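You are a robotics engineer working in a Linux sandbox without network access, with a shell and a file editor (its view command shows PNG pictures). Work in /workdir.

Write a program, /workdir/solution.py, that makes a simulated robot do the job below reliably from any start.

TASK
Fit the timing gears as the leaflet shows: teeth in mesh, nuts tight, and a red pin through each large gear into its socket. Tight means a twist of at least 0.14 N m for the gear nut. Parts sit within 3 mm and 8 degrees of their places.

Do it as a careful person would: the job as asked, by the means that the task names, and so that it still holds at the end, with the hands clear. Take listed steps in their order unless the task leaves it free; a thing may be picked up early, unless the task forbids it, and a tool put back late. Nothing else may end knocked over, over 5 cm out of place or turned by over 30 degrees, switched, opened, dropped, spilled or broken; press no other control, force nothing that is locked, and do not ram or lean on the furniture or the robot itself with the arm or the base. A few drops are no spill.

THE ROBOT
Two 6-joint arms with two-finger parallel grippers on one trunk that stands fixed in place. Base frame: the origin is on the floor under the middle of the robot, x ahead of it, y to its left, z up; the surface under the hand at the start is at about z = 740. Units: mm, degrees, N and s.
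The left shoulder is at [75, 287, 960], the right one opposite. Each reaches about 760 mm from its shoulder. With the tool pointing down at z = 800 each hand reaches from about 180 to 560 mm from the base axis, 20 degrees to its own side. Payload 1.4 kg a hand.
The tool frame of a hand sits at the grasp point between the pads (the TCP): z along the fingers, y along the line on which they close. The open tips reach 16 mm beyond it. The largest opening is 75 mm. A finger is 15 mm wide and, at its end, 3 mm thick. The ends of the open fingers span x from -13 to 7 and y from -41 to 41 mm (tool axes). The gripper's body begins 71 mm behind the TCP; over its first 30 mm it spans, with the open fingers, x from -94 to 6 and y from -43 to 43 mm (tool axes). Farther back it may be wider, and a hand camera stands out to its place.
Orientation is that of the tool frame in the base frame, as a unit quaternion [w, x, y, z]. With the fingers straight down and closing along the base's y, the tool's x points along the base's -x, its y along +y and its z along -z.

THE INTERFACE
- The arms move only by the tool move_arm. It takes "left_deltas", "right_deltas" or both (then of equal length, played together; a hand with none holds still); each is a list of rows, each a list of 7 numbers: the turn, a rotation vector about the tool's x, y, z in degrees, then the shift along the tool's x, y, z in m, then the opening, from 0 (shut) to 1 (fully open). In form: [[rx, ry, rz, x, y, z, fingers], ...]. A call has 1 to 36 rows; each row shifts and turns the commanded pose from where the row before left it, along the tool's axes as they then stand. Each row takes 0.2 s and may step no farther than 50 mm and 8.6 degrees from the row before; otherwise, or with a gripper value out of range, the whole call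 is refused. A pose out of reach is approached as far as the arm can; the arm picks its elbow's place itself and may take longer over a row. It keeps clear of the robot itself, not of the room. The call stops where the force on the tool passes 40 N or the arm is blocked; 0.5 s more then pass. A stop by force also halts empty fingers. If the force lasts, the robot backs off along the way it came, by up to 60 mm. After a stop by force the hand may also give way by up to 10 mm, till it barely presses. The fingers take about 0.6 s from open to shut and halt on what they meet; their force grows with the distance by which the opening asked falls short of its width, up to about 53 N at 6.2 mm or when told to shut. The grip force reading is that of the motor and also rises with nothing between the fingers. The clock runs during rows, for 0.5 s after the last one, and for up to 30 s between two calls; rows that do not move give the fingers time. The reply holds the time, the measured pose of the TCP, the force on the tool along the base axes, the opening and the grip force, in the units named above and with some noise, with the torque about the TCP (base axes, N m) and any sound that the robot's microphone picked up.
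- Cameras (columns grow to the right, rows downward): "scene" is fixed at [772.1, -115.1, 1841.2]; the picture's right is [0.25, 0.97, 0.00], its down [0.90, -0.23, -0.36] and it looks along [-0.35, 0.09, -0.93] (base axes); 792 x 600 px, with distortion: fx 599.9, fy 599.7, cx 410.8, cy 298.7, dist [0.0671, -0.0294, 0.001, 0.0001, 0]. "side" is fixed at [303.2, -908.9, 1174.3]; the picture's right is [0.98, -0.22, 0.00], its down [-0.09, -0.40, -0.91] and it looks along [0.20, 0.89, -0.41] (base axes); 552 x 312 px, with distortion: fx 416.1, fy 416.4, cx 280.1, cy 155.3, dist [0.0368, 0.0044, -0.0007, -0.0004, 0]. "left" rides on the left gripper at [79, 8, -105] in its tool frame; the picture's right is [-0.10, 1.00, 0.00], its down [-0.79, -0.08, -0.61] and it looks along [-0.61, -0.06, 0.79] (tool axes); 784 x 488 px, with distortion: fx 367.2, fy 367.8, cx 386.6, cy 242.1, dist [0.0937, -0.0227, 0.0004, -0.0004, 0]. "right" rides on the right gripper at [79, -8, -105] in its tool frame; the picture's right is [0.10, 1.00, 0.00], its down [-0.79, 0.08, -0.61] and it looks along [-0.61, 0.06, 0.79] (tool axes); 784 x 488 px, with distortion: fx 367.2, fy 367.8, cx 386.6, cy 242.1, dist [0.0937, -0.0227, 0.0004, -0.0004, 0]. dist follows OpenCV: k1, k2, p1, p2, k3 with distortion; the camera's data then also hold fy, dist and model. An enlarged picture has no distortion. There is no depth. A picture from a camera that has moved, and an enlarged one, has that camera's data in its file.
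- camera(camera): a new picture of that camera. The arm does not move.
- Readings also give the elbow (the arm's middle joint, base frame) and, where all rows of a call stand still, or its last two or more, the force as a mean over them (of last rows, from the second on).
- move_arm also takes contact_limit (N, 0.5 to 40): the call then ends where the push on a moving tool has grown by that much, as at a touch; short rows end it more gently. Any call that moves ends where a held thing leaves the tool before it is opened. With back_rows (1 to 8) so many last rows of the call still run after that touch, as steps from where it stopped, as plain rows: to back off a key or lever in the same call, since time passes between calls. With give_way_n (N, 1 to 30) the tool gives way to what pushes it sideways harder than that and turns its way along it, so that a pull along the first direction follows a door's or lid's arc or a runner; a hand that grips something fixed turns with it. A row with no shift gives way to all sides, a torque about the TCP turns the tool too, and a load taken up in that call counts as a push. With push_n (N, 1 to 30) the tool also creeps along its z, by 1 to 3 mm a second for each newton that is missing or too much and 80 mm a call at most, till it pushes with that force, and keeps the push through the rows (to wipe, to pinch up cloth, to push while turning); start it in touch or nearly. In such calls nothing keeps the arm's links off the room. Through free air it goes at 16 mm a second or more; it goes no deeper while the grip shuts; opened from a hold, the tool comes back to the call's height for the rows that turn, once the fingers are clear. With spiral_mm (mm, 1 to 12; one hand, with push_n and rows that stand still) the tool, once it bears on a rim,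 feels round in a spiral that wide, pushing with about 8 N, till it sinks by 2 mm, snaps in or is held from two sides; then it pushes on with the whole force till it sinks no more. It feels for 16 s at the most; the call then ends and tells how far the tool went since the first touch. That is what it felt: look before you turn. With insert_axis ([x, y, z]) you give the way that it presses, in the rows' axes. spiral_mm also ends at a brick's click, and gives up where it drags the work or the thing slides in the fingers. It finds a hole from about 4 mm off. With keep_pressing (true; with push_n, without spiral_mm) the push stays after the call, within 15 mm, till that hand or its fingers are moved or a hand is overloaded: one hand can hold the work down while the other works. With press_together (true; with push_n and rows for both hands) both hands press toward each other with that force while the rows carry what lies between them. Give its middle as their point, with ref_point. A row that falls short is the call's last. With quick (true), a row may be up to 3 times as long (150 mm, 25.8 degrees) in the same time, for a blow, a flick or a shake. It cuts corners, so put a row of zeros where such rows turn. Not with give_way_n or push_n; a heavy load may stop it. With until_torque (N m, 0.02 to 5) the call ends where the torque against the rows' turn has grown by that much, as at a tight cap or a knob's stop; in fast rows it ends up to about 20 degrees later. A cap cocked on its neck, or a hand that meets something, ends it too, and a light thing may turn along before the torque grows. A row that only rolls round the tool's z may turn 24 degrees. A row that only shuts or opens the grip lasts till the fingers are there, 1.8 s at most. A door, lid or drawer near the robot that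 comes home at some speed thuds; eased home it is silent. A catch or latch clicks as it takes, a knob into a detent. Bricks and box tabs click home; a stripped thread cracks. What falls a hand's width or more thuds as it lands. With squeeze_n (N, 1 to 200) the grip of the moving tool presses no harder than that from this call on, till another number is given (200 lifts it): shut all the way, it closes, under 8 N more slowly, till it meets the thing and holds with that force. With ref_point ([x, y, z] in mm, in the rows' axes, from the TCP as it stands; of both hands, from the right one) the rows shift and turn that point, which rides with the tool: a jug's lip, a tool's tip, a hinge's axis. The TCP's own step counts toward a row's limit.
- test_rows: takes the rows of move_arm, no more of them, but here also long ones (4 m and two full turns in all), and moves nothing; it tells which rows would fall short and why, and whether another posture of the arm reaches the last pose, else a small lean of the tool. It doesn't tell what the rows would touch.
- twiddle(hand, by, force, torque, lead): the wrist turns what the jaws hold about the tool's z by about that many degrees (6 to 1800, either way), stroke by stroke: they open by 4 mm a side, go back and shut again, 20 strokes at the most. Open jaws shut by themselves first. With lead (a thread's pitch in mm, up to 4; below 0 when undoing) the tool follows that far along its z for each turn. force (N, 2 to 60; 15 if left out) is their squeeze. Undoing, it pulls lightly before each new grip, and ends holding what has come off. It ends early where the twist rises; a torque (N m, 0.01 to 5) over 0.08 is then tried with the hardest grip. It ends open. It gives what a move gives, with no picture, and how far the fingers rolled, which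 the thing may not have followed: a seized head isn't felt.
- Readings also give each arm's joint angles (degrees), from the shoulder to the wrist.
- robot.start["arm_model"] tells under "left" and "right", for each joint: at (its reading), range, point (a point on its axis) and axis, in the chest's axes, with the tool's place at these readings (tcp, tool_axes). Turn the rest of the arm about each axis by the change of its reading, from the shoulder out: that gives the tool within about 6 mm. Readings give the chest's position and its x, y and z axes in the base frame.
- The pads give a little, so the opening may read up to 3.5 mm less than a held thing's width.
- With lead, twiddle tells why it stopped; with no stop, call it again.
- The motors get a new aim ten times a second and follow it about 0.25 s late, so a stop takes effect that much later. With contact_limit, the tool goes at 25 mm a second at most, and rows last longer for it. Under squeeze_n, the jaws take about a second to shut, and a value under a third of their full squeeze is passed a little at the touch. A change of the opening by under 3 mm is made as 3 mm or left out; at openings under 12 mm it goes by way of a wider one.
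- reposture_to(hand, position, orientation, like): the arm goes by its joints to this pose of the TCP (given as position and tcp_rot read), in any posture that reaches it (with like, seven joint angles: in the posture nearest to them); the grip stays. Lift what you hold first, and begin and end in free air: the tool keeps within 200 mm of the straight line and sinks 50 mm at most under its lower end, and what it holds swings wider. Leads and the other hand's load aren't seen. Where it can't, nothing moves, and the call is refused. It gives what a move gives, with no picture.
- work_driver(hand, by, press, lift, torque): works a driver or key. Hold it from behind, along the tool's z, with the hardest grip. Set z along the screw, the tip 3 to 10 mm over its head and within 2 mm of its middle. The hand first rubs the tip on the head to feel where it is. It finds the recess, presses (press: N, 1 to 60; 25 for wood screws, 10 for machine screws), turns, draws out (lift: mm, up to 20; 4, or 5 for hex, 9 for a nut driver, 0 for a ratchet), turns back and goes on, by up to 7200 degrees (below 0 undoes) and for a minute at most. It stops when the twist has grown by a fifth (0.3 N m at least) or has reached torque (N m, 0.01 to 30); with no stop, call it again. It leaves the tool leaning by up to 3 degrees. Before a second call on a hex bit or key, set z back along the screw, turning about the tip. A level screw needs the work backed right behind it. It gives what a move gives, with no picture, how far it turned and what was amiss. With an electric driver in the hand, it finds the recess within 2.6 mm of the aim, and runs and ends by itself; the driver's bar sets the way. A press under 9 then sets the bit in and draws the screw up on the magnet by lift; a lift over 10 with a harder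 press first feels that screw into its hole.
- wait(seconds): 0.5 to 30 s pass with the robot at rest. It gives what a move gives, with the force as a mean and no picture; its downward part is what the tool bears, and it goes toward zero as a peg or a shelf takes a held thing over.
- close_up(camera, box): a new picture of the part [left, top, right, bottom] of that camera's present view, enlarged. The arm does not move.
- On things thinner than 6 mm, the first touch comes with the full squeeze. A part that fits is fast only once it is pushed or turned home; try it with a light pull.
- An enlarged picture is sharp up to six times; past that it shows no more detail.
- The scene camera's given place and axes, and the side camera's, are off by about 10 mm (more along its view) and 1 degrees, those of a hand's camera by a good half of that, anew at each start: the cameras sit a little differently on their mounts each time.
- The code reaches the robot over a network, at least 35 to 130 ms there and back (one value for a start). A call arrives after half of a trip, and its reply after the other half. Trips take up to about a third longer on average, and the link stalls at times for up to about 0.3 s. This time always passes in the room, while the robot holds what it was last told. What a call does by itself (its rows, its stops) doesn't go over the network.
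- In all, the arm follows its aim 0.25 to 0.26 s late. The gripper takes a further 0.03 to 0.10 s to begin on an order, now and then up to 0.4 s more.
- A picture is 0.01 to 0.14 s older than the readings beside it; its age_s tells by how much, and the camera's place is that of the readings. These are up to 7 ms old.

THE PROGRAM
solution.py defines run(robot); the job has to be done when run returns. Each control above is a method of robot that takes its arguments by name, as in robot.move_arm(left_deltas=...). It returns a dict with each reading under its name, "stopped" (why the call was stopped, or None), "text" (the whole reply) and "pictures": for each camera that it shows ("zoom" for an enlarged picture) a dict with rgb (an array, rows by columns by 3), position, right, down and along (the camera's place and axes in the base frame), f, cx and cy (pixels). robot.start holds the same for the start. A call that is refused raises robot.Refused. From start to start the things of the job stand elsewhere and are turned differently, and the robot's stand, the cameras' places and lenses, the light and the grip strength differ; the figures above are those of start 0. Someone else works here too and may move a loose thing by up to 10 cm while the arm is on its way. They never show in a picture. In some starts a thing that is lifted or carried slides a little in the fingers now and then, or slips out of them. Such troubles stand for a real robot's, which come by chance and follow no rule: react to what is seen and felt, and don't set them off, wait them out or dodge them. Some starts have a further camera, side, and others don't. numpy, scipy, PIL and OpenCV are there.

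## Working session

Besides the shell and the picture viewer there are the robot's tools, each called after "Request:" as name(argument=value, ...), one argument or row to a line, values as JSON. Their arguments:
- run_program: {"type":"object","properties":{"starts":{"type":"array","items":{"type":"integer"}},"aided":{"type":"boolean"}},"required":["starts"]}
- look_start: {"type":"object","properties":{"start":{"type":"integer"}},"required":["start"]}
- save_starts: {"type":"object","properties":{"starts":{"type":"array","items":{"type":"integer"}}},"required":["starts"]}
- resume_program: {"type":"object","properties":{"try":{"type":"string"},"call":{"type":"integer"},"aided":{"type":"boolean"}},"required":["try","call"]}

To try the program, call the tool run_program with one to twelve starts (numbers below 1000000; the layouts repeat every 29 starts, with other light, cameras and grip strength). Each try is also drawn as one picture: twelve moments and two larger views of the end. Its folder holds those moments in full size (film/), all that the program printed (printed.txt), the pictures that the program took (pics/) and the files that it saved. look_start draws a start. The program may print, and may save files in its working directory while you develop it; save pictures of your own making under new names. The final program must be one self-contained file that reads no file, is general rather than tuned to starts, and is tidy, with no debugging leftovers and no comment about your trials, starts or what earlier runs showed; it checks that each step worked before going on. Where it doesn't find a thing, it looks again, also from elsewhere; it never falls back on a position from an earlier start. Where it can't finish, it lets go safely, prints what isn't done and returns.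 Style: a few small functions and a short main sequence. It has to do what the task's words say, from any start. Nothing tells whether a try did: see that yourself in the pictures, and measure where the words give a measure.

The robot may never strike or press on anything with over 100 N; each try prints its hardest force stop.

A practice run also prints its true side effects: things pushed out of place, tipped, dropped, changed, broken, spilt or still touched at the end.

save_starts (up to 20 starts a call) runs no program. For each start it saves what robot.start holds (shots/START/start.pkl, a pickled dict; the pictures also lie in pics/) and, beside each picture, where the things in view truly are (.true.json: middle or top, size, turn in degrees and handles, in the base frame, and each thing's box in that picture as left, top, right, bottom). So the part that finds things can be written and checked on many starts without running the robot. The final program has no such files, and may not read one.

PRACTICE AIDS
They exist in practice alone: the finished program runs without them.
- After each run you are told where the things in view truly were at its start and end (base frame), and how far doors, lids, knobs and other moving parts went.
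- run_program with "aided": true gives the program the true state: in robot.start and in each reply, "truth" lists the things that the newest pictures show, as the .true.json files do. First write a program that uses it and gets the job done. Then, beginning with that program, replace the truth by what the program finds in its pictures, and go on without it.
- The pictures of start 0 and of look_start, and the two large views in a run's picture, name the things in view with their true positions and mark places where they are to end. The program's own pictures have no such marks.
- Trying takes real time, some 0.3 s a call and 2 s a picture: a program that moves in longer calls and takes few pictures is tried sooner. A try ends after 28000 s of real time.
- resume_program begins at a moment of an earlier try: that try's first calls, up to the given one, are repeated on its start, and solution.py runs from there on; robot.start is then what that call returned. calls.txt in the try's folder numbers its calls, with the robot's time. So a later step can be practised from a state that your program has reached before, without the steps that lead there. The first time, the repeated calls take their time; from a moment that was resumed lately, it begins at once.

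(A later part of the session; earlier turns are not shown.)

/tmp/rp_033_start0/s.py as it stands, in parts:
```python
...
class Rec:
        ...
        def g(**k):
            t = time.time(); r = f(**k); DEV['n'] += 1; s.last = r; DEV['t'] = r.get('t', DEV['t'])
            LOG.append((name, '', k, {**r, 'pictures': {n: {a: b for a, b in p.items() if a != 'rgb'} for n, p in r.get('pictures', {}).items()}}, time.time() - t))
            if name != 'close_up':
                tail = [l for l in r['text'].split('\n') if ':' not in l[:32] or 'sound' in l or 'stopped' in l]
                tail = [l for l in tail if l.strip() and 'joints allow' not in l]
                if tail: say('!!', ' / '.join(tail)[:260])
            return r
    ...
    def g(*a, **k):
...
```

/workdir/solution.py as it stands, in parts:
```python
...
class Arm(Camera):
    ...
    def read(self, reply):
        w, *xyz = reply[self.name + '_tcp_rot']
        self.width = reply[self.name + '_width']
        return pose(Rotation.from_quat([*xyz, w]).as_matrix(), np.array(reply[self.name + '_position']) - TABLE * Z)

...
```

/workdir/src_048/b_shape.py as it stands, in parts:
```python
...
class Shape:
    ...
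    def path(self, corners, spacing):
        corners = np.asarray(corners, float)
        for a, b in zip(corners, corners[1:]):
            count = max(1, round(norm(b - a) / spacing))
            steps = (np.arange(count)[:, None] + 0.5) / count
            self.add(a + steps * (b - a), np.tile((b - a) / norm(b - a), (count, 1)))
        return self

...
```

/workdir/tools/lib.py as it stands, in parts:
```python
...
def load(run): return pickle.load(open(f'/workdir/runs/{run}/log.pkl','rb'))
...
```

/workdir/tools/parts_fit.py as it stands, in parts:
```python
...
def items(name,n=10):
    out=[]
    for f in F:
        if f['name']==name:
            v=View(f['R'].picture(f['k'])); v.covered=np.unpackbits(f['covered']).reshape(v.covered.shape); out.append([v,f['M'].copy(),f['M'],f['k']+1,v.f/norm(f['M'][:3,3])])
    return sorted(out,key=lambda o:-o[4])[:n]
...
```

```bash
cd /workdir; python3 - <<'E'
p='src/a_geom.py'; s=open(p).read()
if not s.startswith('"""'):
    s='''"""Fits the timing gears in the leaflet's order: bush, four gears, four washers, four nuts, two timing pins.

The cameras find the case and the parts by fitting their edges, and every look at the case also corrects what is
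known of the soft arms. Each step is checked by eye or by feel, and tried anew if it has not worked. See run at the end.
"""
'''+s
    open(p,'w').write(s)
E
tools/build.sh z; rm -rf src_048; cp -r src src_048; wc -l solution.py; awk 'length>120' solution.py | wc -l; grep -n 'open(\|pickle\|print(\|truth\|sleep\|DEV\|TODO' solution.py
python3 - <<'E'
import ast,re,collections
s=open('/workdir/solution.py').read(); t=ast.parse(s)
words=collections.Counter(re.findall(r'[A-Za-z_]\w*',s))
names=[n.name for n in ast.walk(t) if isinstance(n,(ast.FunctionDef,ast.ClassDef))]+[n.id for a in t.body if isinstance(a,ast.Assign) for n in ast.walk(a) if isinstance(n,ast.Name) and isinstance(n.ctx,ast.Store)]
names+=[n.attr for n in ast.walk(t) if isinstance(n,ast.Attribute) and isinstance(n.ctx,ast.Store)]
print('unused:',sorted({n for n in names if words[n]<2}))
print('longest:',sorted(((n.end_lineno-n.lineno+1,n.name) for n in ast.walk(t) if isinstance(n,ast.FunctionDef)),reverse=True)[:6])
E
md5sum solution.py; ls runs | sed 's/.*start//' | sort -nu | tr '\n' ' '
```

```text
1781 solution.py
0
1779:        print(f'Stopped because {trouble}. Not done: {", ".join(undone)}.')
unused: []
longest: [(37, 'search'), (28, 'locate'), (23, 'pick_up'), (21, 'plan_drawing'), (21, 'fit'), (20, 'grasps_for')]
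282cad05546bd1397066904ba2458327  solution.py
0 1 2 3 4 5 6 7 8 9 10 12 17 18 20 22 23 24 26 28 29 32 33 37 38 40 41 42 43 44 45 48 50 52 54 55 56 57 59 60 62 63 64 76 1014 1024 1036 1051 1052 1054 1055 1056 
```

Request:
run_program(
  starts=[65,66,68,71,75,77,78,80,82,84,87,88],
)

```text
start 65: the program ran to its end; ended at 2638 s after 1594 calls; force stops 0; side effects: none; picture: runs/048_start65/film.png
truly, at the start (base frame, mm): idler bush middle [695.0, 452.0, 752.0], turned -98.0 degrees; idler gear middle [451.0, 300.0, 752.0], turned -58.0 degrees; gear washer middle [565.0, -161.0, 754.0], turned -95.0 degrees; crank gear middle [556.0, 278.0, 752.0], turned 43.0 degrees; gear washer middle [565.0, -222.0, 754.0], turned -90.0 degrees; cam gear middle [391.0, 105.0, 752.0], turned -28.0 degrees; gear washer middle [565.0, -278.0, 754.0], turned -90.0 degrees; pump gear middle [691.0, -208.0, 752.0], turned -108.0 degrees; gear washer middle [565.0, -334.0, 754.0], turned -90.0 degrees; timing pin middle [428.0, -137.0, 766.0], turned 151.0 degrees; timing pin middle [732.0, -364.0, 766.0], turned 14.0 degrees; gear nut middle [483.0, -246.0, 746.0], turned 62.0 degrees; gear nut middle [473.0, -174.0, 746.0], turned -94.0 degrees; gear nut middle [424.0, -57.0, 746.0], turned 178.0 degrees; gear nut middle [459.0, -303.0, 746.0], turned -172.0 degrees; timing case middle [575.0, 52.0, 771.0], turned -90.0 degrees
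truly, at the end (base frame, mm): idler bush middle [579.0, 49.0, 770.0], turned -134.0 degrees; idler gear middle [579.0, 48.0, 770.0], turned -76.0 degrees; gear washer middle [605.0, 120.0, 784.0], turned -66.0 degrees; crank gear middle [523.0, 49.0, 770.0], turned 47.0 degrees; gear washer middle [579.0, 48.0, 784.0], turned -61.0 degrees; cam gear middle [606.0, 120.0, 770.0], turned 68.0 degrees; gear washer middle [604.0, -24.0, 784.0], turned -62.0 degrees; pump gear middle [605.0, -24.0, 770.0], turned -73.0 degrees; gear washer middle [523.0, 49.0, 784.0], turned -48.0 degrees; timing pin middle [616.0, 145.0, 774.0], turned 160.0 degrees; timing pin middle [613.0, -50.0, 774.0], turned 84.0 degrees; gear nut middle [604.0, -24.0, 793.0], turned 44.0 degrees; gear nut middle [579.0, 48.0, 793.0], turned -9.0 degrees; gear nut middle [606.0, 120.0, 793.0], turned 172.0 degrees; gear nut middle [523.0, 49.0, 793.0], turned -121.0 degrees

start 66: the program ran to its end; ended at 1857 s after 1163 calls; force stops 0; side effects: none; picture: runs/048_start66/film.png
truly, at the start (base frame, mm): idler bush middle [575.0, 196.0, 752.0], turned -33.0 degrees; idler gear middle [334.0, 129.0, 752.0], turned -118.0 degrees; gear washer middle [466.0, -312.0, 754.0], turned -94.0 degrees; crank gear middle [310.0, 267.0, 752.0], turned 84.0 degrees; gear washer middle [465.0, -372.0, 754.0], turned -90.0 degrees; cam gear middle [472.0, 195.0, 752.0], turned 0.0 degrees; gear washer middle [465.0, -428.0, 754.0], turned -90.0 degrees; pump gear middle [605.0, -365.0, 752.0], turned -60.0 degrees; gear washer middle [466.0, -476.0, 754.0], turned -89.0 degrees; timing pin middle [527.0, -527.0, 766.0], turned 67.0 degrees; timing pin middle [344.0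, -353.0, 766.0], turned 77.0 degrees; gear nut middle [304.0, -1.0, 746.0], turned -98.0 degrees; gear nut middle [314.0, -231.0, 746.0], turned 50.0 degrees; gear nut middle [323.0, -308.0, 746.0], turned -67.0 degrees; gear nut middle [737.0, -452.0, 746.0], turned -88.0 degrees; timing case middle [475.0, -98.0, 771.0], turned -90.0 degrees
truly, at the end (base frame, mm): idler bush middle [480.0, -100.0, 770.0], turned -67.0 degrees; idler gear middle [480.0, -100.0, 770.0], turned -153.0 degrees; gear washer middle [505.0, -28.0, 784.0], turned -69.0 degrees; crank gear middle [423.0, -100.0, 770.0], turned 97.0 degrees; gear washer middle [479.0, -101.0, 784.0], turned -60.0 degrees; cam gear middle [506.0, -28.0, 770.0], turned 67.0 degrees; gear washer middle [505.0, -172.0, 784.0], turned -19.0 degrees; pump gear middle [505.0, -172.0, 770.0], turned -73.0 degrees; gear washer middle [423.0, -100.0, 784.0], turned -59.0 degrees; timing pin middle [513.0, -198.0, 774.0], turned 47.0 degrees; timing pin middle [517.0, -3.0, 774.0], turned 127.0 degrees; gear nut middle [506.0, -28.0, 793.0], turned -131.0 degrees; gear nut middle [479.0, -100.0, 793.0], turned 53.0 degrees; gear nut middle [506.0, -172.0, 793.0], turned -92.0 degrees; gear nut middle [423.0, -100.0, 793.0], turned -127.0 degrees

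start 68: the program ran to its end; ended at 2322 s after 1456 calls; force stops 0; side effects: none; picture: runs/048_start68/film.png
truly, at the start (base frame, mm): idler bush middle [362.0, 237.0, 752.0], turned -97.0 degrees; idler gear middle [648.0, 311.0, 752.0], turned -92.0 degrees; gear washer middle [515.0, -116.0, 754.0], turned -90.0 degrees; crank gear middle [497.0, 568.0, 752.0], turned -26.0 degrees; gear washer middle [515.0, -172.0, 754.0], turned -90.0 degrees; cam gear middle [421.0, 442.0, 752.0], turned 39.0 degrees; gear washer middle [515.0, -228.0, 754.0], turned -90.0 degrees; pump gear middle [760.0, -203.0, 752.0], turned -79.0 degrees; gear washer middle [515.0, -284.0, 754.0], turned -90.0 degrees; timing pin middle [515.0, -367.0, 766.0], turned 116.0 degrees; timing pin middle [571.0, -112.0, 766.0], turned -48.0 degrees; gear nut middle [685.0, -46.0, 746.0], turned 108.0 degrees; gear nut middle [613.0, -139.0, 746.0], turned 38.0 degrees; gear nut middle [357.0, -38.0, 746.0], turned -176.0 degrees; gear nut middle [647.0, -94.0, 746.0], turned 137.0 degrees; timing case middle [525.0, 102.0, 771.0], turned -90.0 degrees
truly, at the end (base frame, mm): idler bush middle [530.0, 100.0, 770.0], turned -111.0 degrees; idler gear middle [530.0, 100.0, 770.0], turned -120.0 degrees; gear washer middle [555.0, 173.0, 784.0], turned -54.0 degrees; crank gear middle [473.0, 100.0, 770.0], turned -59.0 degrees; gear washer middle [530.0, 100.0, 784.0], turned -51.0 degrees; cam gear middle [556.0, 173.0, 770.0], turned 67.0 degrees; gear washer middle [555.0, 28.0, 784.0], turned -60.0 degrees; pump gear middle [556.0, 28.0, 770.0], turned -74.0 degrees; gear washer middle [473.0, 100.0, 784.0], turned -49.0 degrees; timing pin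 middle [563.0, 2.0, 774.0], turned -174.0 degrees; timing pin middle [566.0, 197.0, 774.0], turned 82.0 degrees; gear nut middle [555.0, 173.0, 793.0], turned 134.0 degrees; gear nut middle [473.0, 100.0, 793.0], turned 71.0 degrees; gear nut middle [529.0, 100.0, 793.0], turned -176.0 degrees; gear nut middle [556.0, 28.0, 793.0], turned 171.0 degrees

start 71: the program ran to its end; ended at 1842 s after 1120 calls; force stops 0; side effects: none; picture: runs/048_start71/film.png
truly, at the start (base frame, mm): idler bush middle [288.0, 170.0, 752.0], turned 137.0 degrees; idler gear middle [565.0, 350.0, 752.0], turned 111.0 degrees; gear washer middle [415.0, -159.0, 754.0], turned -93.0 degrees; crank gear middle [330.0, 259.0, 752.0], turned 77.0 degrees; gear washer middle [415.0, -222.0, 754.0], turned -90.0 degrees; cam gear middle [378.0, 400.0, 752.0], turned 177.0 degrees; gear washer middle [415.0, -278.0, 754.0], turned -90.0 degrees; pump gear middle [661.0, -232.0, 752.0], turned -2.0 degrees; gear washer middle [415.0, -334.0, 754.0], turned -90.0 degrees; timing pin middle [640.0, -349.0, 766.0], turned -48.0 degrees; timing pin middle [230.0, -327.0, 766.0], turned -19.0 degrees; gear nut middle [293.0, -22.0, 746.0], turned -71.0 degrees; gear nut middle [269.0, 55.0, 746.0], turned 26.0 degrees; gear nut middle [595.0, -336.0, 746.0], turned 152.0 degrees; gear nut middle [257.0, -70.0, 746.0], turned 129.0 degrees; timing case middle [425.0, 52.0, 771.0], turned -90.0 degrees
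truly, at the end (base frame, mm): idler bush middle [431.0, 50.0, 770.0], turned 134.0 degrees; idler gear middle [431.0, 50.0, 770.0], turned 66.0 degrees; gear washer middle [456.0, 122.0, 784.0], turned -63.0 degrees; crank gear middle [375.0, 50.0, 770.0], turned 72.0 degrees; gear washer middle [431.0, 49.0, 784.0], turned -50.0 degrees; cam gear middle [457.0, 122.0, 770.0], turned 67.0 degrees; gear washer middle [457.0, -23.0, 784.0], turned -59.0 degrees; pump gear middle [457.0, -23.0, 770.0], turned -72.0 degrees; gear washer middle [375.0, 50.0, 784.0], turned -41.0 degrees; timing pin middle [467.0, 146.0, 774.0], turned 113.0 degrees; timing pin middle [465.0, -49.0, 774.0], turned -89.0 degrees; gear nut middle [431.0, 50.0, 793.0], turned -66.0 degrees; gear nut middle [457.0, 122.0, 793.0], turned 62.0 degrees; gear nut middle [375.0, 50.0, 793.0], turned -168.0 degrees; gear nut middle [457.0, -23.0, 793.0], turned 161.0 degrees

start 75: the program ran to its end; ended at 2223 s after 1287 calls; force stops 0; side effects: none; picture: runs/048_start75/film.png
truly, at the start (base frame, mm): idler bush middle [657.0, 220.0, 752.0], turned -126.0 degrees; idler gear middle [732.0, 403.0, 752.0], turned -155.0 degrees; gear washer middle [515.0, -216.0, 754.0], turned -90.0 degrees; crank gear middle [460.0, 197.0, 752.0], turned -165.0 degrees; gear washer middle [515.0, -272.0, 754.0], turned -90.0 degrees; cam gear middle [414.0, 314.0, 752.0], turned -175.0 degrees; gear washer middle [515.0, -328.0, 754.0], turned -90.0 degrees; pump gear middle [681.0, -239.0, 752.0], turned -89.0 degrees; gear washer middle [515.0, -384.0, 754.0], turned -90.0 degrees; timing pin middle [589.0, -420.0, 766.0], turned -64.0 degrees; timing pin middle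 [495.0, -462.0, 766.0], turned 111.0 degrees; gear nut middle [340.0, -147.0, 746.0], turned -93.0 degrees; gear nut middle [437.0, -455.0, 746.0], turned -172.0 degrees; gear nut middle [427.0, -255.0, 746.0], turned -96.0 degrees; gear nut middle [708.0, -65.0, 746.0], turned -145.0 degrees; timing case middle [525.0, 2.0, 771.0], turned -90.0 degrees
truly, at the end (base frame, mm): idler bush middle [530.0, 0.0, 770.0], turned -146.0 degrees; idler gear middle [530.0, 0.0, 770.0], turned 145.0 degrees; gear washer middle [557.0, 72.0, 784.0], turned -52.0 degrees; crank gear middle [474.0, 0.0, 770.0], turned -162.0 degrees; gear washer middle [529.0, 0.0, 784.0], turned -61.0 degrees; cam gear middle [556.0, 72.0, 770.0], turned 67.0 degrees; gear washer middle [556.0, -73.0, 784.0], turned -70.0 degrees; pump gear middle [556.0, -73.0, 770.0], turned -74.0 degrees; gear washer middle [474.0, 0.0, 784.0], turned -48.0 degrees; timing pin middle [567.0, 97.0, 774.0], turned -13.0 degrees; timing pin middle [564.0, -99.0, 774.0], turned -160.0 degrees; gear nut middle [530.0, 0.0, 793.0], turned -73.0 degrees; gear nut middle [474.0, 0.0, 793.0], turned -116.0 degrees; gear nut middle [556.0, -72.0, 793.0], turned -81.0 degrees; gear nut middle [556.0, 72.0, 793.0], turned -135.0 degrees

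start 77: the program ran to its end; ended at 2149 s after 1291 calls; force stops 0; side effects: none; picture: runs/048_start77/film.png
truly, at the start (base frame, mm): idler bush middle [549.0, 387.0, 752.0], turned 148.0 degrees; idler gear middle [480.0, 165.0, 752.0], turned 120.0 degrees; gear washer middle [515.0, -266.0, 754.0], turned -90.0 degrees; crank gear middle [358.0, 63.0, 752.0], turned -138.0 degrees; gear washer middle [515.0, -322.0, 754.0], turned -90.0 degrees; cam gear middle [608.0, 199.0, 752.0], turned -164.0 degrees; gear washer middle [515.0, -378.0, 754.0], turned -90.0 degrees; pump gear middle [746.0, -368.0, 752.0], turned 146.0 degrees; gear washer middle [515.0, -436.0, 754.0], turned -89.0 degrees; timing pin middle [412.0, -452.0, 766.0], turned 149.0 degrees; timing pin middle [665.0, -273.0, 766.0], turned 113.0 degrees; gear nut middle [451.0, -329.0, 746.0], turned -3.0 degrees; gear nut middle [383.0, -63.0, 746.0], turned -45.0 degrees; gear nut middle [447.0, -380.0, 746.0], turned -1.0 degrees; gear nut middle [570.0, -305.0, 746.0], turned 84.0 degrees; timing case middle [525.0, -48.0, 771.0], turned -90.0 degrees
truly, at the end (base frame, mm): idler bush middle [530.0, -50.0, 770.0], turned 94.0 degrees; idler gear middle [531.0, -51.0, 770.0], turned 99.0 degrees; gear washer middle [556.0, 21.0, 784.0], turned -63.0 degrees; crank gear middle [474.0, -50.0, 770.0], turned 171.0 degrees; gear washer middle [530.0, -51.0, 784.0], turned -60.0 degrees; cam gear middle [557.0, 22.0, 770.0], turned 65.0 degrees; gear washer middle [556.0, -123.0, 784.0], turned -71.0 degrees; pump gear middle [556.0, -123.0, 770.0], turned -74.0 degrees; gear washer middle [474.0, -51.0, 784.0], turned -58.0 degrees; timing pin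 middle [564.0, -149.0, 774.0], turned -161.0 degrees; timing pin middle [567.0, 46.0, 774.0], turned 153.0 degrees; gear nut middle [556.0, -123.0, 793.0], turned 37.0 degrees; gear nut middle [557.0, 22.0, 793.0], turned -14.0 degrees; gear nut middle [474.0, -50.0, 793.0], turned 37.0 degrees; gear nut middle [530.0, -50.0, 793.0], turned 110.0 degrees

start 78: the program ran to its end; ended at 1833 s after 1162 calls; force stops 0; side effects: none; picture: runs/048_start78/film.png
truly, at the start (base frame, mm): idler bush middle [631.0, -13.0, 752.0], turned -145.0 degrees; idler gear middle [450.0, 320.0, 752.0], turned 137.0 degrees; gear washer middle [465.0, -316.0, 754.0], turned -90.0 degrees; crank gear middle [311.0, 98.0, 752.0], turned 55.0 degrees; gear washer middle [465.0, -372.0, 754.0], turned -90.0 degrees; cam gear middle [531.0, 145.0, 752.0], turned -48.0 degrees; gear washer middle [467.0, -416.0, 753.0], turned -85.0 degrees; pump gear middle [618.0, -318.0, 752.0], turned -88.0 degrees; gear washer middle [465.0, -484.0, 754.0], turned -90.0 degrees; timing pin middle [520.0, -512.0, 766.0], turned 64.0 degrees; timing pin middle [378.0, -352.0, 766.0], turned 54.0 degrees; gear nut middle [510.0, -302.0, 746.0], turned 95.0 degrees; gear nut middle [640.0, -170.0, 746.0], turned 108.0 degrees; gear nut middle [399.0, -605.0, 746.0], turned 115.0 degrees; gear nut middle [650.0, -416.0, 746.0], turned 136.0 degrees; timing case middle [475.0, -98.0, 771.0], turned -90.0 degrees
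truly, at the end (base frame, mm): idler bush middle [479.0, -100.0, 770.0], turned 141.0 degrees; idler gear middle [480.0, -100.0, 770.0], turned 83.0 degrees; gear washer middle [505.0, -29.0, 784.0], turned -61.0 degrees; crank gear middle [423.0, -100.0, 770.0], turned 18.0 degrees; gear washer middle [478.0, -100.0, 784.0], turned 1.0 degrees; cam gear middle [506.0, -28.0, 770.0], turned 67.0 degrees; gear washer middle [505.0, -173.0, 784.0], turned -144.0 degrees; pump gear middle [505.0, -173.0, 770.0], turned -74.0 degrees; gear washer middle [423.0, -100.0, 784.0], turned -3.0 degrees; timing pin middle [513.0, -198.0, 774.0], turned 31.0 degrees; timing pin middle [517.0, -4.0, 774.0], turned 111.0 degrees; gear nut middle [479.0, -100.0, 793.0], turned 103.0 degrees; gear nut middle [506.0, -28.0, 793.0], turned 107.0 degrees; gear nut middle [423.0, -100.0, 793.0], turned 161.0 degrees; gear nut middle [505.0, -173.0, 793.0], turned 154.0 degrees

start 80: the program ran to its end; ended at 1887 s after 1181 calls; force stops 0; side effects: none; picture: runs/048_start80/film.png
truly, at the start (base frame, mm): idler bush middle [538.0, 197.0, 752.0], turned -139.0 degrees; idler gear middle [408.0, 477.0, 752.0], turned -7.0 degrees; gear washer middle [465.0, -216.0, 754.0], turned -90.0 degrees; crank gear middle [338.0, 213.0, 752.0], turned -84.0 degrees; gear washer middle [465.0, -272.0, 754.0], turned -90.0 degrees; cam gear middle [443.0, 287.0, 752.0], turned -90.0 degrees; gear washer middle [465.0, -328.0, 754.0], turned -90.0 degrees; pump gear middle [531.0, -516.0, 752.0], turned -56.0 degrees; gear washer middle [466.0, -382.0, 754.0], turned -90.0 degrees; timing pin middle [361.0, -395.0, 766.0], turned 45.0 degrees; timing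 pin middle [643.0, -486.0, 766.0], turned 18.0 degrees; gear nut middle [627.0, -192.0, 746.0], turned -173.0 degrees; gear nut middle [291.0, -38.0, 746.0], turned 112.0 degrees; gear nut middle [770.0, -282.0, 746.0], turned -24.0 degrees; gear nut middle [286.0, -463.0, 746.0], turned -101.0 degrees; timing case middle [475.0, 2.0, 771.0], turned -90.0 degrees
truly, at the end (base frame, mm): idler bush middle [480.0, 0.0, 770.0], turned -161.0 degrees; idler gear middle [480.0, 0.0, 770.0], turned -88.0 degrees; gear washer middle [505.0, 72.0, 784.0], turned -51.0 degrees; crank gear middle [424.0, 0.0, 770.0], turned -87.0 degrees; gear washer middle [479.0, 0.0, 784.0], turned -51.0 degrees; cam gear middle [506.0, 73.0, 770.0], turned 66.0 degrees; gear washer middle [505.0, -72.0, 784.0], turned -60.0 degrees; pump gear middle [506.0, -72.0, 770.0], turned -74.0 degrees; gear washer middle [424.0, 1.0, 784.0], turned -49.0 degrees; timing pin middle [517.0, 97.0, 774.0], turned 115.0 degrees; timing pin middle [514.0, -98.0, 774.0], turned 118.0 degrees; gear nut middle [480.0, 0.0, 793.0], turned -175.0 degrees; gear nut middle [506.0, 73.0, 793.0], turned 113.0 degrees; gear nut middle [506.0, -72.0, 793.0], turned -5.0 degrees; gear nut middle [424.0, 0.0, 793.0], turned 1.0 degrees

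start 82: the program ran to its end; ended at 2484 s after 1637 calls; force stops 0; side effects: none; picture: runs/048_start82/film.png
truly, at the start (base frame, mm): idler bush middle [569.0, 364.0, 752.0], turned 34.0 degrees; idler gear middle [506.0, 229.0, 752.0], turned 81.0 degrees; gear washer middle [565.0, -266.0, 754.0], turned -90.0 degrees; crank gear middle [421.0, 30.0, 752.0], turned -173.0 degrees; gear washer middle [565.0, -322.0, 754.0], turned -90.0 degrees; cam gear middle [680.0, 225.0, 752.0], turned -150.0 degrees; gear washer middle [565.0, -378.0, 754.0], turned -90.0 degrees; pump gear middle [693.0, -295.0, 752.0], turned -38.0 degrees; gear washer middle [565.0, -434.0, 754.0], turned -90.0 degrees; timing pin middle [432.0, -475.0, 766.0], turned -59.0 degrees; timing pin middle [481.0, -218.0, 766.0], turned 104.0 degrees; gear nut middle [408.0, -91.0, 746.0], turned 141.0 degrees; gear nut middle [460.0, -336.0, 746.0], turned 95.0 degrees; gear nut middle [714.0, -154.0, 746.0], turned -134.0 degrees; gear nut middle [521.0, -244.0, 746.0], turned -171.0 degrees; timing case middle [575.0, -48.0, 771.0], turned -90.0 degrees
truly, at the end (base frame, mm): idler bush middle [580.0, -50.0, 770.0], turned -1.0 degrees; idler gear middle [580.0, -50.0, 770.0], turned 65.0 degrees; gear washer middle [606.0, 21.0, 784.0], turned -62.0 degrees; crank gear middle [524.0, -51.0, 770.0], turned 177.0 degrees; gear washer middle [580.0, -51.0, 784.0], turned -70.0 degrees; cam gear middle [606.0, 22.0, 770.0], turned 67.0 degrees; gear washer middle [607.0, -123.0, 784.0], turned -70.0 degrees; pump gear middle [606.0, -123.0, 770.0], turned -73.0 degrees; gear washer middle [524.0, -51.0, 784.0], turned -59.0 degrees; timing pin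 middle [614.0, -149.0, 774.0], turned 11.0 degrees; timing pin middle [617.0, 47.0, 774.0], turned 114.0 degrees; gear nut middle [580.0, -51.0, 793.0], turned 100.0 degrees; gear nut middle [524.0, -51.0, 793.0], turned 110.0 degrees; gear nut middle [606.0, 22.0, 793.0], turned -138.0 degrees; gear nut middle [607.0, -123.0, 793.0], turned 159.0 degrees

start 84: the program ran to its end; ended at 1718 s after 1045 calls; force stops 0; side effects: none; picture: runs/048_start84/film.png
truly, at the start (base frame, mm): idler bush middle [327.0, 294.0, 752.0], turned 44.0 degrees; idler gear middle [479.0, 418.0, 752.0], turned -151.0 degrees; gear washer middle [365.0, -166.0, 754.0], turned -90.0 degrees; crank gear middle [468.0, 291.0, 752.0], turned -142.0 degrees; gear washer middle [365.0, -222.0, 754.0], turned -90.0 degrees; cam gear middle [206.0, 115.0, 752.0], turned 170.0 degrees; gear washer middle [365.0, -278.0, 754.0], turned -90.0 degrees; pump gear middle [221.0, -256.0, 752.0], turned -4.0 degrees; gear washer middle [364.0, -340.0, 754.0], turned -89.0 degrees; timing pin middle [418.0, -300.0, 766.0], turned 62.0 degrees; timing pin middle [430.0, -117.0, 766.0], turned 72.0 degrees; gear nut middle [246.0, -348.0, 746.0], turned -139.0 degrees; gear nut middle [607.0, -316.0, 746.0], turned -46.0 degrees; gear nut middle [277.0, -163.0, 746.0], turned -123.0 degrees; gear nut middle [514.0, -244.0, 746.0], turned 149.0 degrees; timing case middle [375.0, 52.0, 771.0], turned -90.0 degrees
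truly, at the end (base frame, mm): idler bush middle [379.0, 50.0, 770.0], turned 3.0 degrees; idler gear middle [379.0, 51.0, 770.0], turned 145.0 degrees; gear washer middle [405.0, 123.0, 784.0], turned -60.0 degrees; crank gear middle [323.0, 51.0, 770.0], turned -161.0 degrees; gear washer middle [379.0, 50.0, 784.0], turned -40.0 degrees; cam gear middle [406.0, 122.0, 770.0], turned 66.0 degrees; gear washer middle [405.0, -23.0, 784.0], turned -50.0 degrees; pump gear middle [405.0, -22.0, 770.0], turned -73.0 degrees; gear washer middle [323.0, 50.0, 784.0], turned -44.0 degrees; timing pin middle [413.0, -48.0, 774.0], turned 161.0 degrees; timing pin middle [416.0, 147.0, 774.0], turned 101.0 degrees; gear nut middle [323.0, 50.0, 793.0], turned 2.0 degrees; gear nut middle [405.0, -22.0, 793.0], turned -12.0 degrees; gear nut middle [406.0, 122.0, 793.0], turned -68.0 degrees; gear nut middle [379.0, 50.0, 793.0], turned -168.0 degrees

start 87: the program ran to its end; ended at 1947 s after 1234 calls; force stops 0; side effects: none; picture: runs/048_start87/film.png
truly, at the start (base frame, mm): idler bush middle [323.0, 100.0, 752.0], turned 169.0 degrees; idler gear middle [454.0, 524.0, 752.0], turned 163.0 degrees; gear washer middle [465.0, -166.0, 754.0], turned -90.0 degrees; crank gear middle [344.0, 425.0, 752.0], turned -1.0 degrees; gear washer middle [465.0, -222.0, 754.0], turned -90.0 degrees; cam gear middle [501.0, 278.0, 752.0], turned 61.0 degrees; gear washer middle [465.0, -278.0, 754.0], turned -90.0 degrees; pump gear middle [591.0, -187.0, 752.0], turned -115.0 degrees; gear washer middle [465.0, -334.0, 754.0], turned -90.0 degrees; timing pin middle [699.0, -402.0, 766.0], turned -101.0 degrees; timing pin middle [396.0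, -121.0, 766.0], turned 157.0 degrees; gear nut middle [359.0, -167.0, 746.0], turned 82.0 degrees; gear nut middle [407.0, -268.0, 746.0], turned 20.0 degrees; gear nut middle [703.0, -186.0, 746.0], turned 102.0 degrees; gear nut middle [425.0, -386.0, 746.0], turned 141.0 degrees; timing case middle [475.0, 52.0, 771.0], turned -90.0 degrees
truly, at the end (base frame, mm): idler bush middle [481.0, 49.0, 770.0], turned 166.0 degrees; idler gear middle [481.0, 49.0, 770.0], turned 113.0 degrees; gear washer middle [507.0, 122.0, 784.0], turned -50.0 degrees; crank gear middle [425.0, 49.0, 770.0], turned -57.0 degrees; gear washer middle [481.0, 49.0, 784.0], turned -49.0 degrees; cam gear middle [507.0, 122.0, 770.0], turned 68.0 degrees; gear washer middle [508.0, -23.0, 784.0], turned -61.0 degrees; pump gear middle [507.0, -23.0, 770.0], turned -72.0 degrees; gear washer middle [425.0, 49.0, 784.0], turned -55.0 degrees; timing pin middle [516.0, -48.0, 774.0], turned -12.0 degrees; timing pin middle [517.0, 146.0, 774.0], turned -113.0 degrees; gear nut middle [507.0, 122.0, 793.0], turned 125.0 degrees; gear nut middle [508.0, -23.0, 793.0], turned 51.0 degrees; gear nut middle [481.0, 49.0, 793.0], turned 115.0 degrees; gear nut middle [425.0, 49.0, 793.0], turned -178.0 degrees

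start 88: the program ran to its end; ended at 2323 s after 1342 calls; force stops 0; side effects: none; picture: runs/048_start88/film.png
truly, at the start (base frame, mm): idler bush middle [390.0, 215.0, 752.0], turned 129.0 degrees; idler gear middle [546.0, 249.0, 752.0], turned -124.0 degrees; gear washer middle [515.0, -216.0, 754.0], turned -90.0 degrees; crank gear middle [376.0, 67.0, 752.0], turned -105.0 degrees; gear washer middle [515.0, -272.0, 754.0], turned -90.0 degrees; cam gear middle [673.0, 274.0, 752.0], turned -165.0 degrees; gear washer middle [515.0, -328.0, 754.0], turned -90.0 degrees; pump gear middle [759.0, -464.0, 752.0], turned 6.0 degrees; gear washer middle [515.0, -382.0, 754.0], turned -92.0 degrees; timing pin middle [400.0, -354.0, 766.0], turned 104.0 degrees; timing pin middle [386.0, -314.0, 766.0], turned -95.0 degrees; gear nut middle [585.0, -216.0, 746.0], turned 136.0 degrees; gear nut middle [704.0, -321.0, 746.0], turned 122.0 degrees; gear nut middle [378.0, -180.0, 746.0], turned -144.0 degrees; gear nut middle [422.0, -453.0, 746.0], turned -163.0 degrees; timing case middle [525.0, 2.0, 771.0], turned -90.0 degrees
truly, at the end (base frame, mm): idler bush middle [529.0, 0.0, 770.0], turned 107.0 degrees; idler gear middle [529.0, 0.0, 770.0], turned -136.0 degrees; gear washer middle [556.0, 71.0, 784.0], turned -51.0 degrees; crank gear middle [474.0, 0.0, 770.0], turned -84.0 degrees; gear washer middle [529.0, 0.0, 784.0], turned -60.0 degrees; cam gear middle [556.0, 72.0, 770.0], turned 66.0 degrees; gear washer middle [557.0, -73.0, 784.0], turned -60.0 degrees; pump gear middle [556.0, -73.0, 770.0], turned -73.0 degrees; gear washer middle [474.0, -1.0, 784.0], turned -50.0 degrees; timing pin middle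 [564.0, -98.0, 774.0], turned -167.0 degrees; timing pin middle [566.0, 97.0, 774.0], turned -45.0 degrees; gear nut middle [556.0, 72.0, 793.0], turned -177.0 degrees; gear nut middle [556.0, -72.0, 793.0], turned 169.0 degrees; gear nut middle [530.0, 0.0, 793.0], turned -128.0 degrees; gear nut middle [474.0, 0.0, 793.0], turned -121.0 degrees
```

```bash
cd /workdir; md5sum solution.py; ls runs/048_start65; ls runs/048_start65/film; ls runs/048_start65/pics | head -8; ls runs/048_start65/pics | wc -l; head -c 600 runs/048_start65/pics/$(ls runs/048_start65/pics | grep json | sed -n 20p); echo; for r in runs/048_*; do echo "$r printed: $(wc -c < $r/printed.txt)"; done; awk '{print $4}' runs/048_start*/calls.txt | sort | uniq -c
```

```text
282cad05546bd1397066904ba2458327  solution.py
calls.txt
film
film.png
pics
printed.txt
solution.py
00_0s.png
01_52s.png
02_150s.png
03_238s.png
04_369s.png
05_567s.png
06_876s.png
07_1094s.png
08_1349s.png
09_1663s.png
10_2271s.png
11_2638s.png
000_left.json
000_left.png
000_right.json
000_right.png
000_scene.json
000_scene.png
000_side.json
000_side.png
790
{"position": [329.9, 227.5, 1832.9], "right": [-0.5652, -0.8249, 0.0], "down": [-0.7915, 0.5424, -0.2817], "along": [0.2324, -0.1592, -0.9595], "f": 3951.4, "cx": 1857.3, "cy": -237.3, "age_s": 0.081}
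runs/048_start65 printed: 0
runs/048_start66 printed: 0
runs/048_start68 printed: 0
runs/048_start71 printed: 0
runs/048_start75 printed: 0
runs/048_start77 printed: 0
runs/048_start78 printed: 0
runs/048_start80 printed: 0
runs/048_start82 printed: 0
runs/048_start84 printed: 0
runs/048_start87 printed: 0
runs/048_start88 printed: 0
   4072 close_up
   9157 move_arm
     49 reposture_to
   2234 wait
```

```bash
cd /workdir; python3 - <<'E'
import numpy as np
# start: cam, idler, pump, crank (x, y, yaw), cam pin, pump pin
D={65:[(606,120,68),(579,48,-76),(605,-24,-73),(523,49,47),(616,145),(613,-50)],
66:[(506,-28,67),(480,-100,-153),(505,-172,-73),(423,-100,97),(517,-3),(513,-198)],
68:[(556,173,67),(530,100,-120),(556,28,-74),(473,100,-59),(566,197),(563,2)],
71:[(457,122,67),(431,50,66),(457,-23,-72),(375,50,72),(467,146),(465,-49)],
75:[(556,72,67),(530,0,145),(556,-73,-74),(474,0,-162),(567,97),(564,-99)],
77:[(557,22,65),(531,-51,99),(556,-123,-74),(474,-50,171),(567,46),(564,-149)],
78:[(506,-28,67),(480,-100,83),(505,-173,-74),(423,-100,18),(517,-4),(513,-198)],
80:[(506,73,66),(480,0,-88),(506,-72,-74),(424,0,-87),(517,97),(514,-98)],
82:[(606,22,67),(580,-50,65),(606,-123,-73),(524,-51,177),(617,47),(614,-149)],
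84:[(406,122,66),(379,51,145),(405,-22,-73),(323,51,-161),(416,147),(413,-48)],
87:[(507,122,68),(481,49,113),(507,-23,-72),(425,49,-57),(517,146),(516,-48)],
88:[(556,72,66),(529,0,-136),(556,-73,-73),(474,0,-84),(566,97),(564,-98)]}
for s,(c,i,p,k,pc,pp) in D.items():
    ph=[((w-i[2])*23/360+(w+180-g[2])*n/360)%1 for g,n,w in((c,28,70.05),(p,28,-70.05),(k,14,180))]
    off=[np.hypot(g[0]+27*np.cos(np.radians(g[2]))-q[0],g[1]+27*np.sin(np.radians(g[2]))-q[1]) for g,q in((c,pc),(p,pp))]
    print(s,'mesh phase (0.5 = tooth in gap)',np.round(ph,2),'pin from gear hole, mm',np.round(off,1))
E
```

```text
65 mesh phase (0.5 = tooth in gap) [0.49 0.61 0.53] pin from gear hole, mm [0.1 0.2]
66 mesh phase (0.5 = tooth in gap) [0.49 0.53 0.5 ] pin from gear hole, mm [0.5 0.2]
68 mesh phase (0.5 = tooth in gap) [0.38 0.5  0.46] pin from gear hole, mm [1.  0.4]
71 mesh phase (0.5 = tooth in gap) [0.5  0.46 0.48] pin from gear hole, mm [1.  0.5]
75 mesh phase (0.5 = tooth in gap) [0.45 0.57 0.54] pin from gear hole, mm [0.5 0.6]
77 mesh phase (0.5 = tooth in gap) [0.54 0.51 0.52] pin from gear hole, mm [1.5 0.6]
78 mesh phase (0.5 = tooth in gap) [0.41 0.53 0.5 ] pin from gear hole, mm [1.  1.1]
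80 mesh phase (0.5 = tooth in gap) [0.41 0.45 0.51] pin from gear hole, mm [0.7 0.6]
82 mesh phase (0.5 = tooth in gap) [0.56 0.6  0.46] pin from gear hole, mm [0.5 0.2]
84 mesh phase (0.5 = tooth in gap) [0.53 0.49 0.5 ] pin from gear hole, mm [1.  0.2]
87 mesh phase (0.5 = tooth in gap) [0.42 0.46 0.5 ] pin from gear hole, mm [1.  0.9]
88 mesh phase (0.5 = tooth in gap) [0.48 0.44 0.46] pin from gear hole, mm [1.  0.8]
```

```bash
cd /workdir; python3 - <<'E'
import json,glob,os,numpy as np,cv2
case={65:(579,49),66:(480,-100),68:(530,100),71:(431,50),75:(530,0),77:(530,-50),78:(479,-100),80:(480,0),82:(580,-50),84:(379,50),87:(481,49),88:(529,0)}
tiles=[]
for s,(x,y) in case.items():
    r=f'runs/048_start{s}'; c=json.load(open(r+'/pics/000_scene.json'))
    groups=[]
    for f in sorted(glob.glob(r+'/pics/*zoom*.json'),key=lambda f:int(os.path.basename(f).split('_')[0])):
        if json.load(open(f))['position'][2]>1400:
            n=int(os.path.basename(f).split('_')[0])
            if groups and n-groups[-1][1]<=2: groups[-1][1]=n
            else: groups.append([n,n])
    print(s,'scene surveys at pictures',groups)
    im=cv2.imread(sorted(glob.glob(r+'/film/*.png'))[-1])
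    d=np.array([x+5,y,770])-c['position']; p=np.array([c['right'],c['down'],c['along']])@d
    k=im.shape[1]/cv2.imread(r+'/pics/000_scene.png').shape[1]
    u,v=k*(c['f']*p[0]/p[2]+c['cx']),k*(c['f']*p[1]/p[2]+c['cy']); h=k*c['f']*175/p[2]
    M=np.array([[190/h,0,190-190/h*u],[0,190/h,190-190/h*v]])
    t=cv2.warpAffine(im,M,(380,380),flags=cv2.INTER_CUBIC); cv2.putText(t,str(s),(5,25),0,0.8,(0,255,255),2); tiles.append(t)
cv2.imwrite('pics/final_ends.png',np.vstack([np.hstack(tiles[i:i+4]) for i in (0,4,8)]))
E
```

```text
65 scene surveys at pictures [[4, 29], [325, 345]]
66 scene surveys at pictures [[4, 29], [143, 166]]
68 scene surveys at pictures [[4, 29], [374, 393]]
71 scene surveys at pictures [[5, 29]]
75 scene surveys at pictures [[4, 28]]
77 scene surveys at pictures [[4, 29]]
78 scene surveys at pictures [[6, 30], [92, 115]]
80 scene surveys at pictures [[4, 29]]
82 scene surveys at pictures [[6, 30]]
84 scene surveys at pictures [[5, 29]]
87 scene surveys at pictures [[4, 28], [506, 520]]
88 scene surveys at pictures [[4, 28], [212, 233]]
```

View /workdir/pics/final_ends.png

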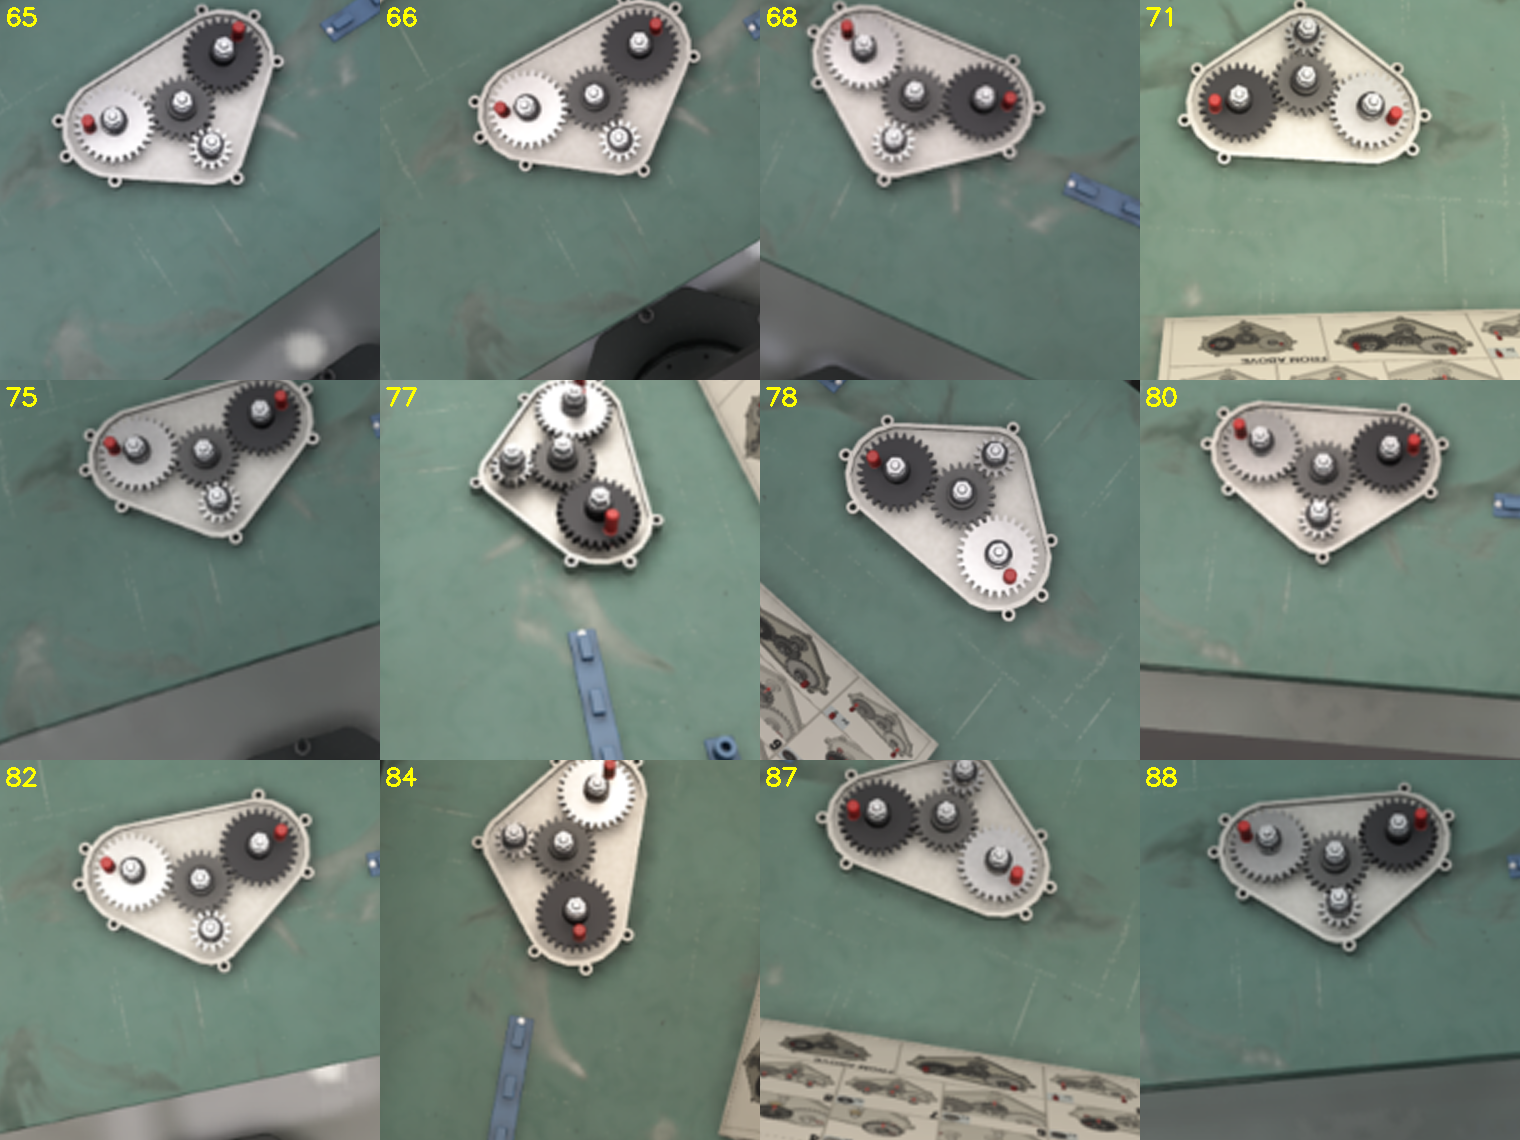

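```bash
cd /workdir; python3 - <<'E'
import json,glob,os,numpy as np,cv2
R={65:325,66:143,68:374,78:92,87:506,88:212}
rows=[]
for s,n in R.items():
    r=f'runs/048_start{s}'; t=[]
    for k in range(n-6,n):
        f=glob.glob(f'{r}/pics/{k:03d}_*.png')[0]; im=cv2.resize(cv2.imread(f),(310,193),interpolation=cv2.INTER_AREA)
        im=((im/255.)**0.75*255).astype(np.uint8); cv2.putText(im,f'{s}:{k}',(4,18),0,0.6,(0,255,255),2); t.append(im)
    rows.append(np.hstack(t))
cv2.imwrite('pics/final_retries.png',np.vstack(rows))
E
```

```text
Traceback (most recent call last):
  File "<stdin>", line 7, in <module>
IndexError: list index out of range
```

View /workdir/pics/final_retries.png

```text
The path /workdir/pics/final_retries.png does not exist. Please provide a valid path.
```

```bash
cd /workdir; ls runs/048_start65/pics | sed -n '560,600p' | tr '\n' ' '; python3 - <<'E'
import json,glob,os,numpy as np,cv2
R={65:325,66:143,68:374,78:92,87:506,88:212}
rows=[]
num=lambda f:int(os.path.basename(f).split('_')[0])
for s,n in R.items():
    r=f'runs/048_start{s}'; t=[]
    F=[f for f in sorted(glob.glob(r+'/pics/*.png'),key=num) if num(f)<n][-6:]
    for f in F:
        im=cv2.resize(cv2.imread(f),(310,193),interpolation=cv2.INTER_AREA)
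        im=((im/255.)**0.75*255).astype(np.uint8); cv2.putText(im,f'{s}:{num(f)}',(4,18),0,0.6,(0,255,255),2); t.append(im)
    rows.append(np.hstack(t))
cv2.imwrite('pics/final_retries.png',np.vstack(rows))
E
```

```text
403_zoom.png 405_zoom.json 405_zoom.png 408_zoom.json 408_zoom.png 415_zoom.json 415_zoom.png 418_zoom.json 418_zoom.png 430_zoom.json 430_zoom.png 432_zoom.json 432_zoom.png 435_zoom.json 435_zoom.png 442_zoom.json 442_zoom.png 445_zoom.json 445_zoom.png 446_zoom.json 446_zoom.png 448_zoom.json 448_zoom.png 449_zoom.json 449_zoom.png 457_zoom.json 457_zoom.png 458_zoom.json 458_zoom.png 464_zoom.json 464_zoom.png 466_zoom.json 466_zoom.png 470_zoom.json 470_zoom.png 476_zoom.json 476_zoom.png 479_zoom.json 479_zoom.png 480_zoom.json 480_zoom.png 
```

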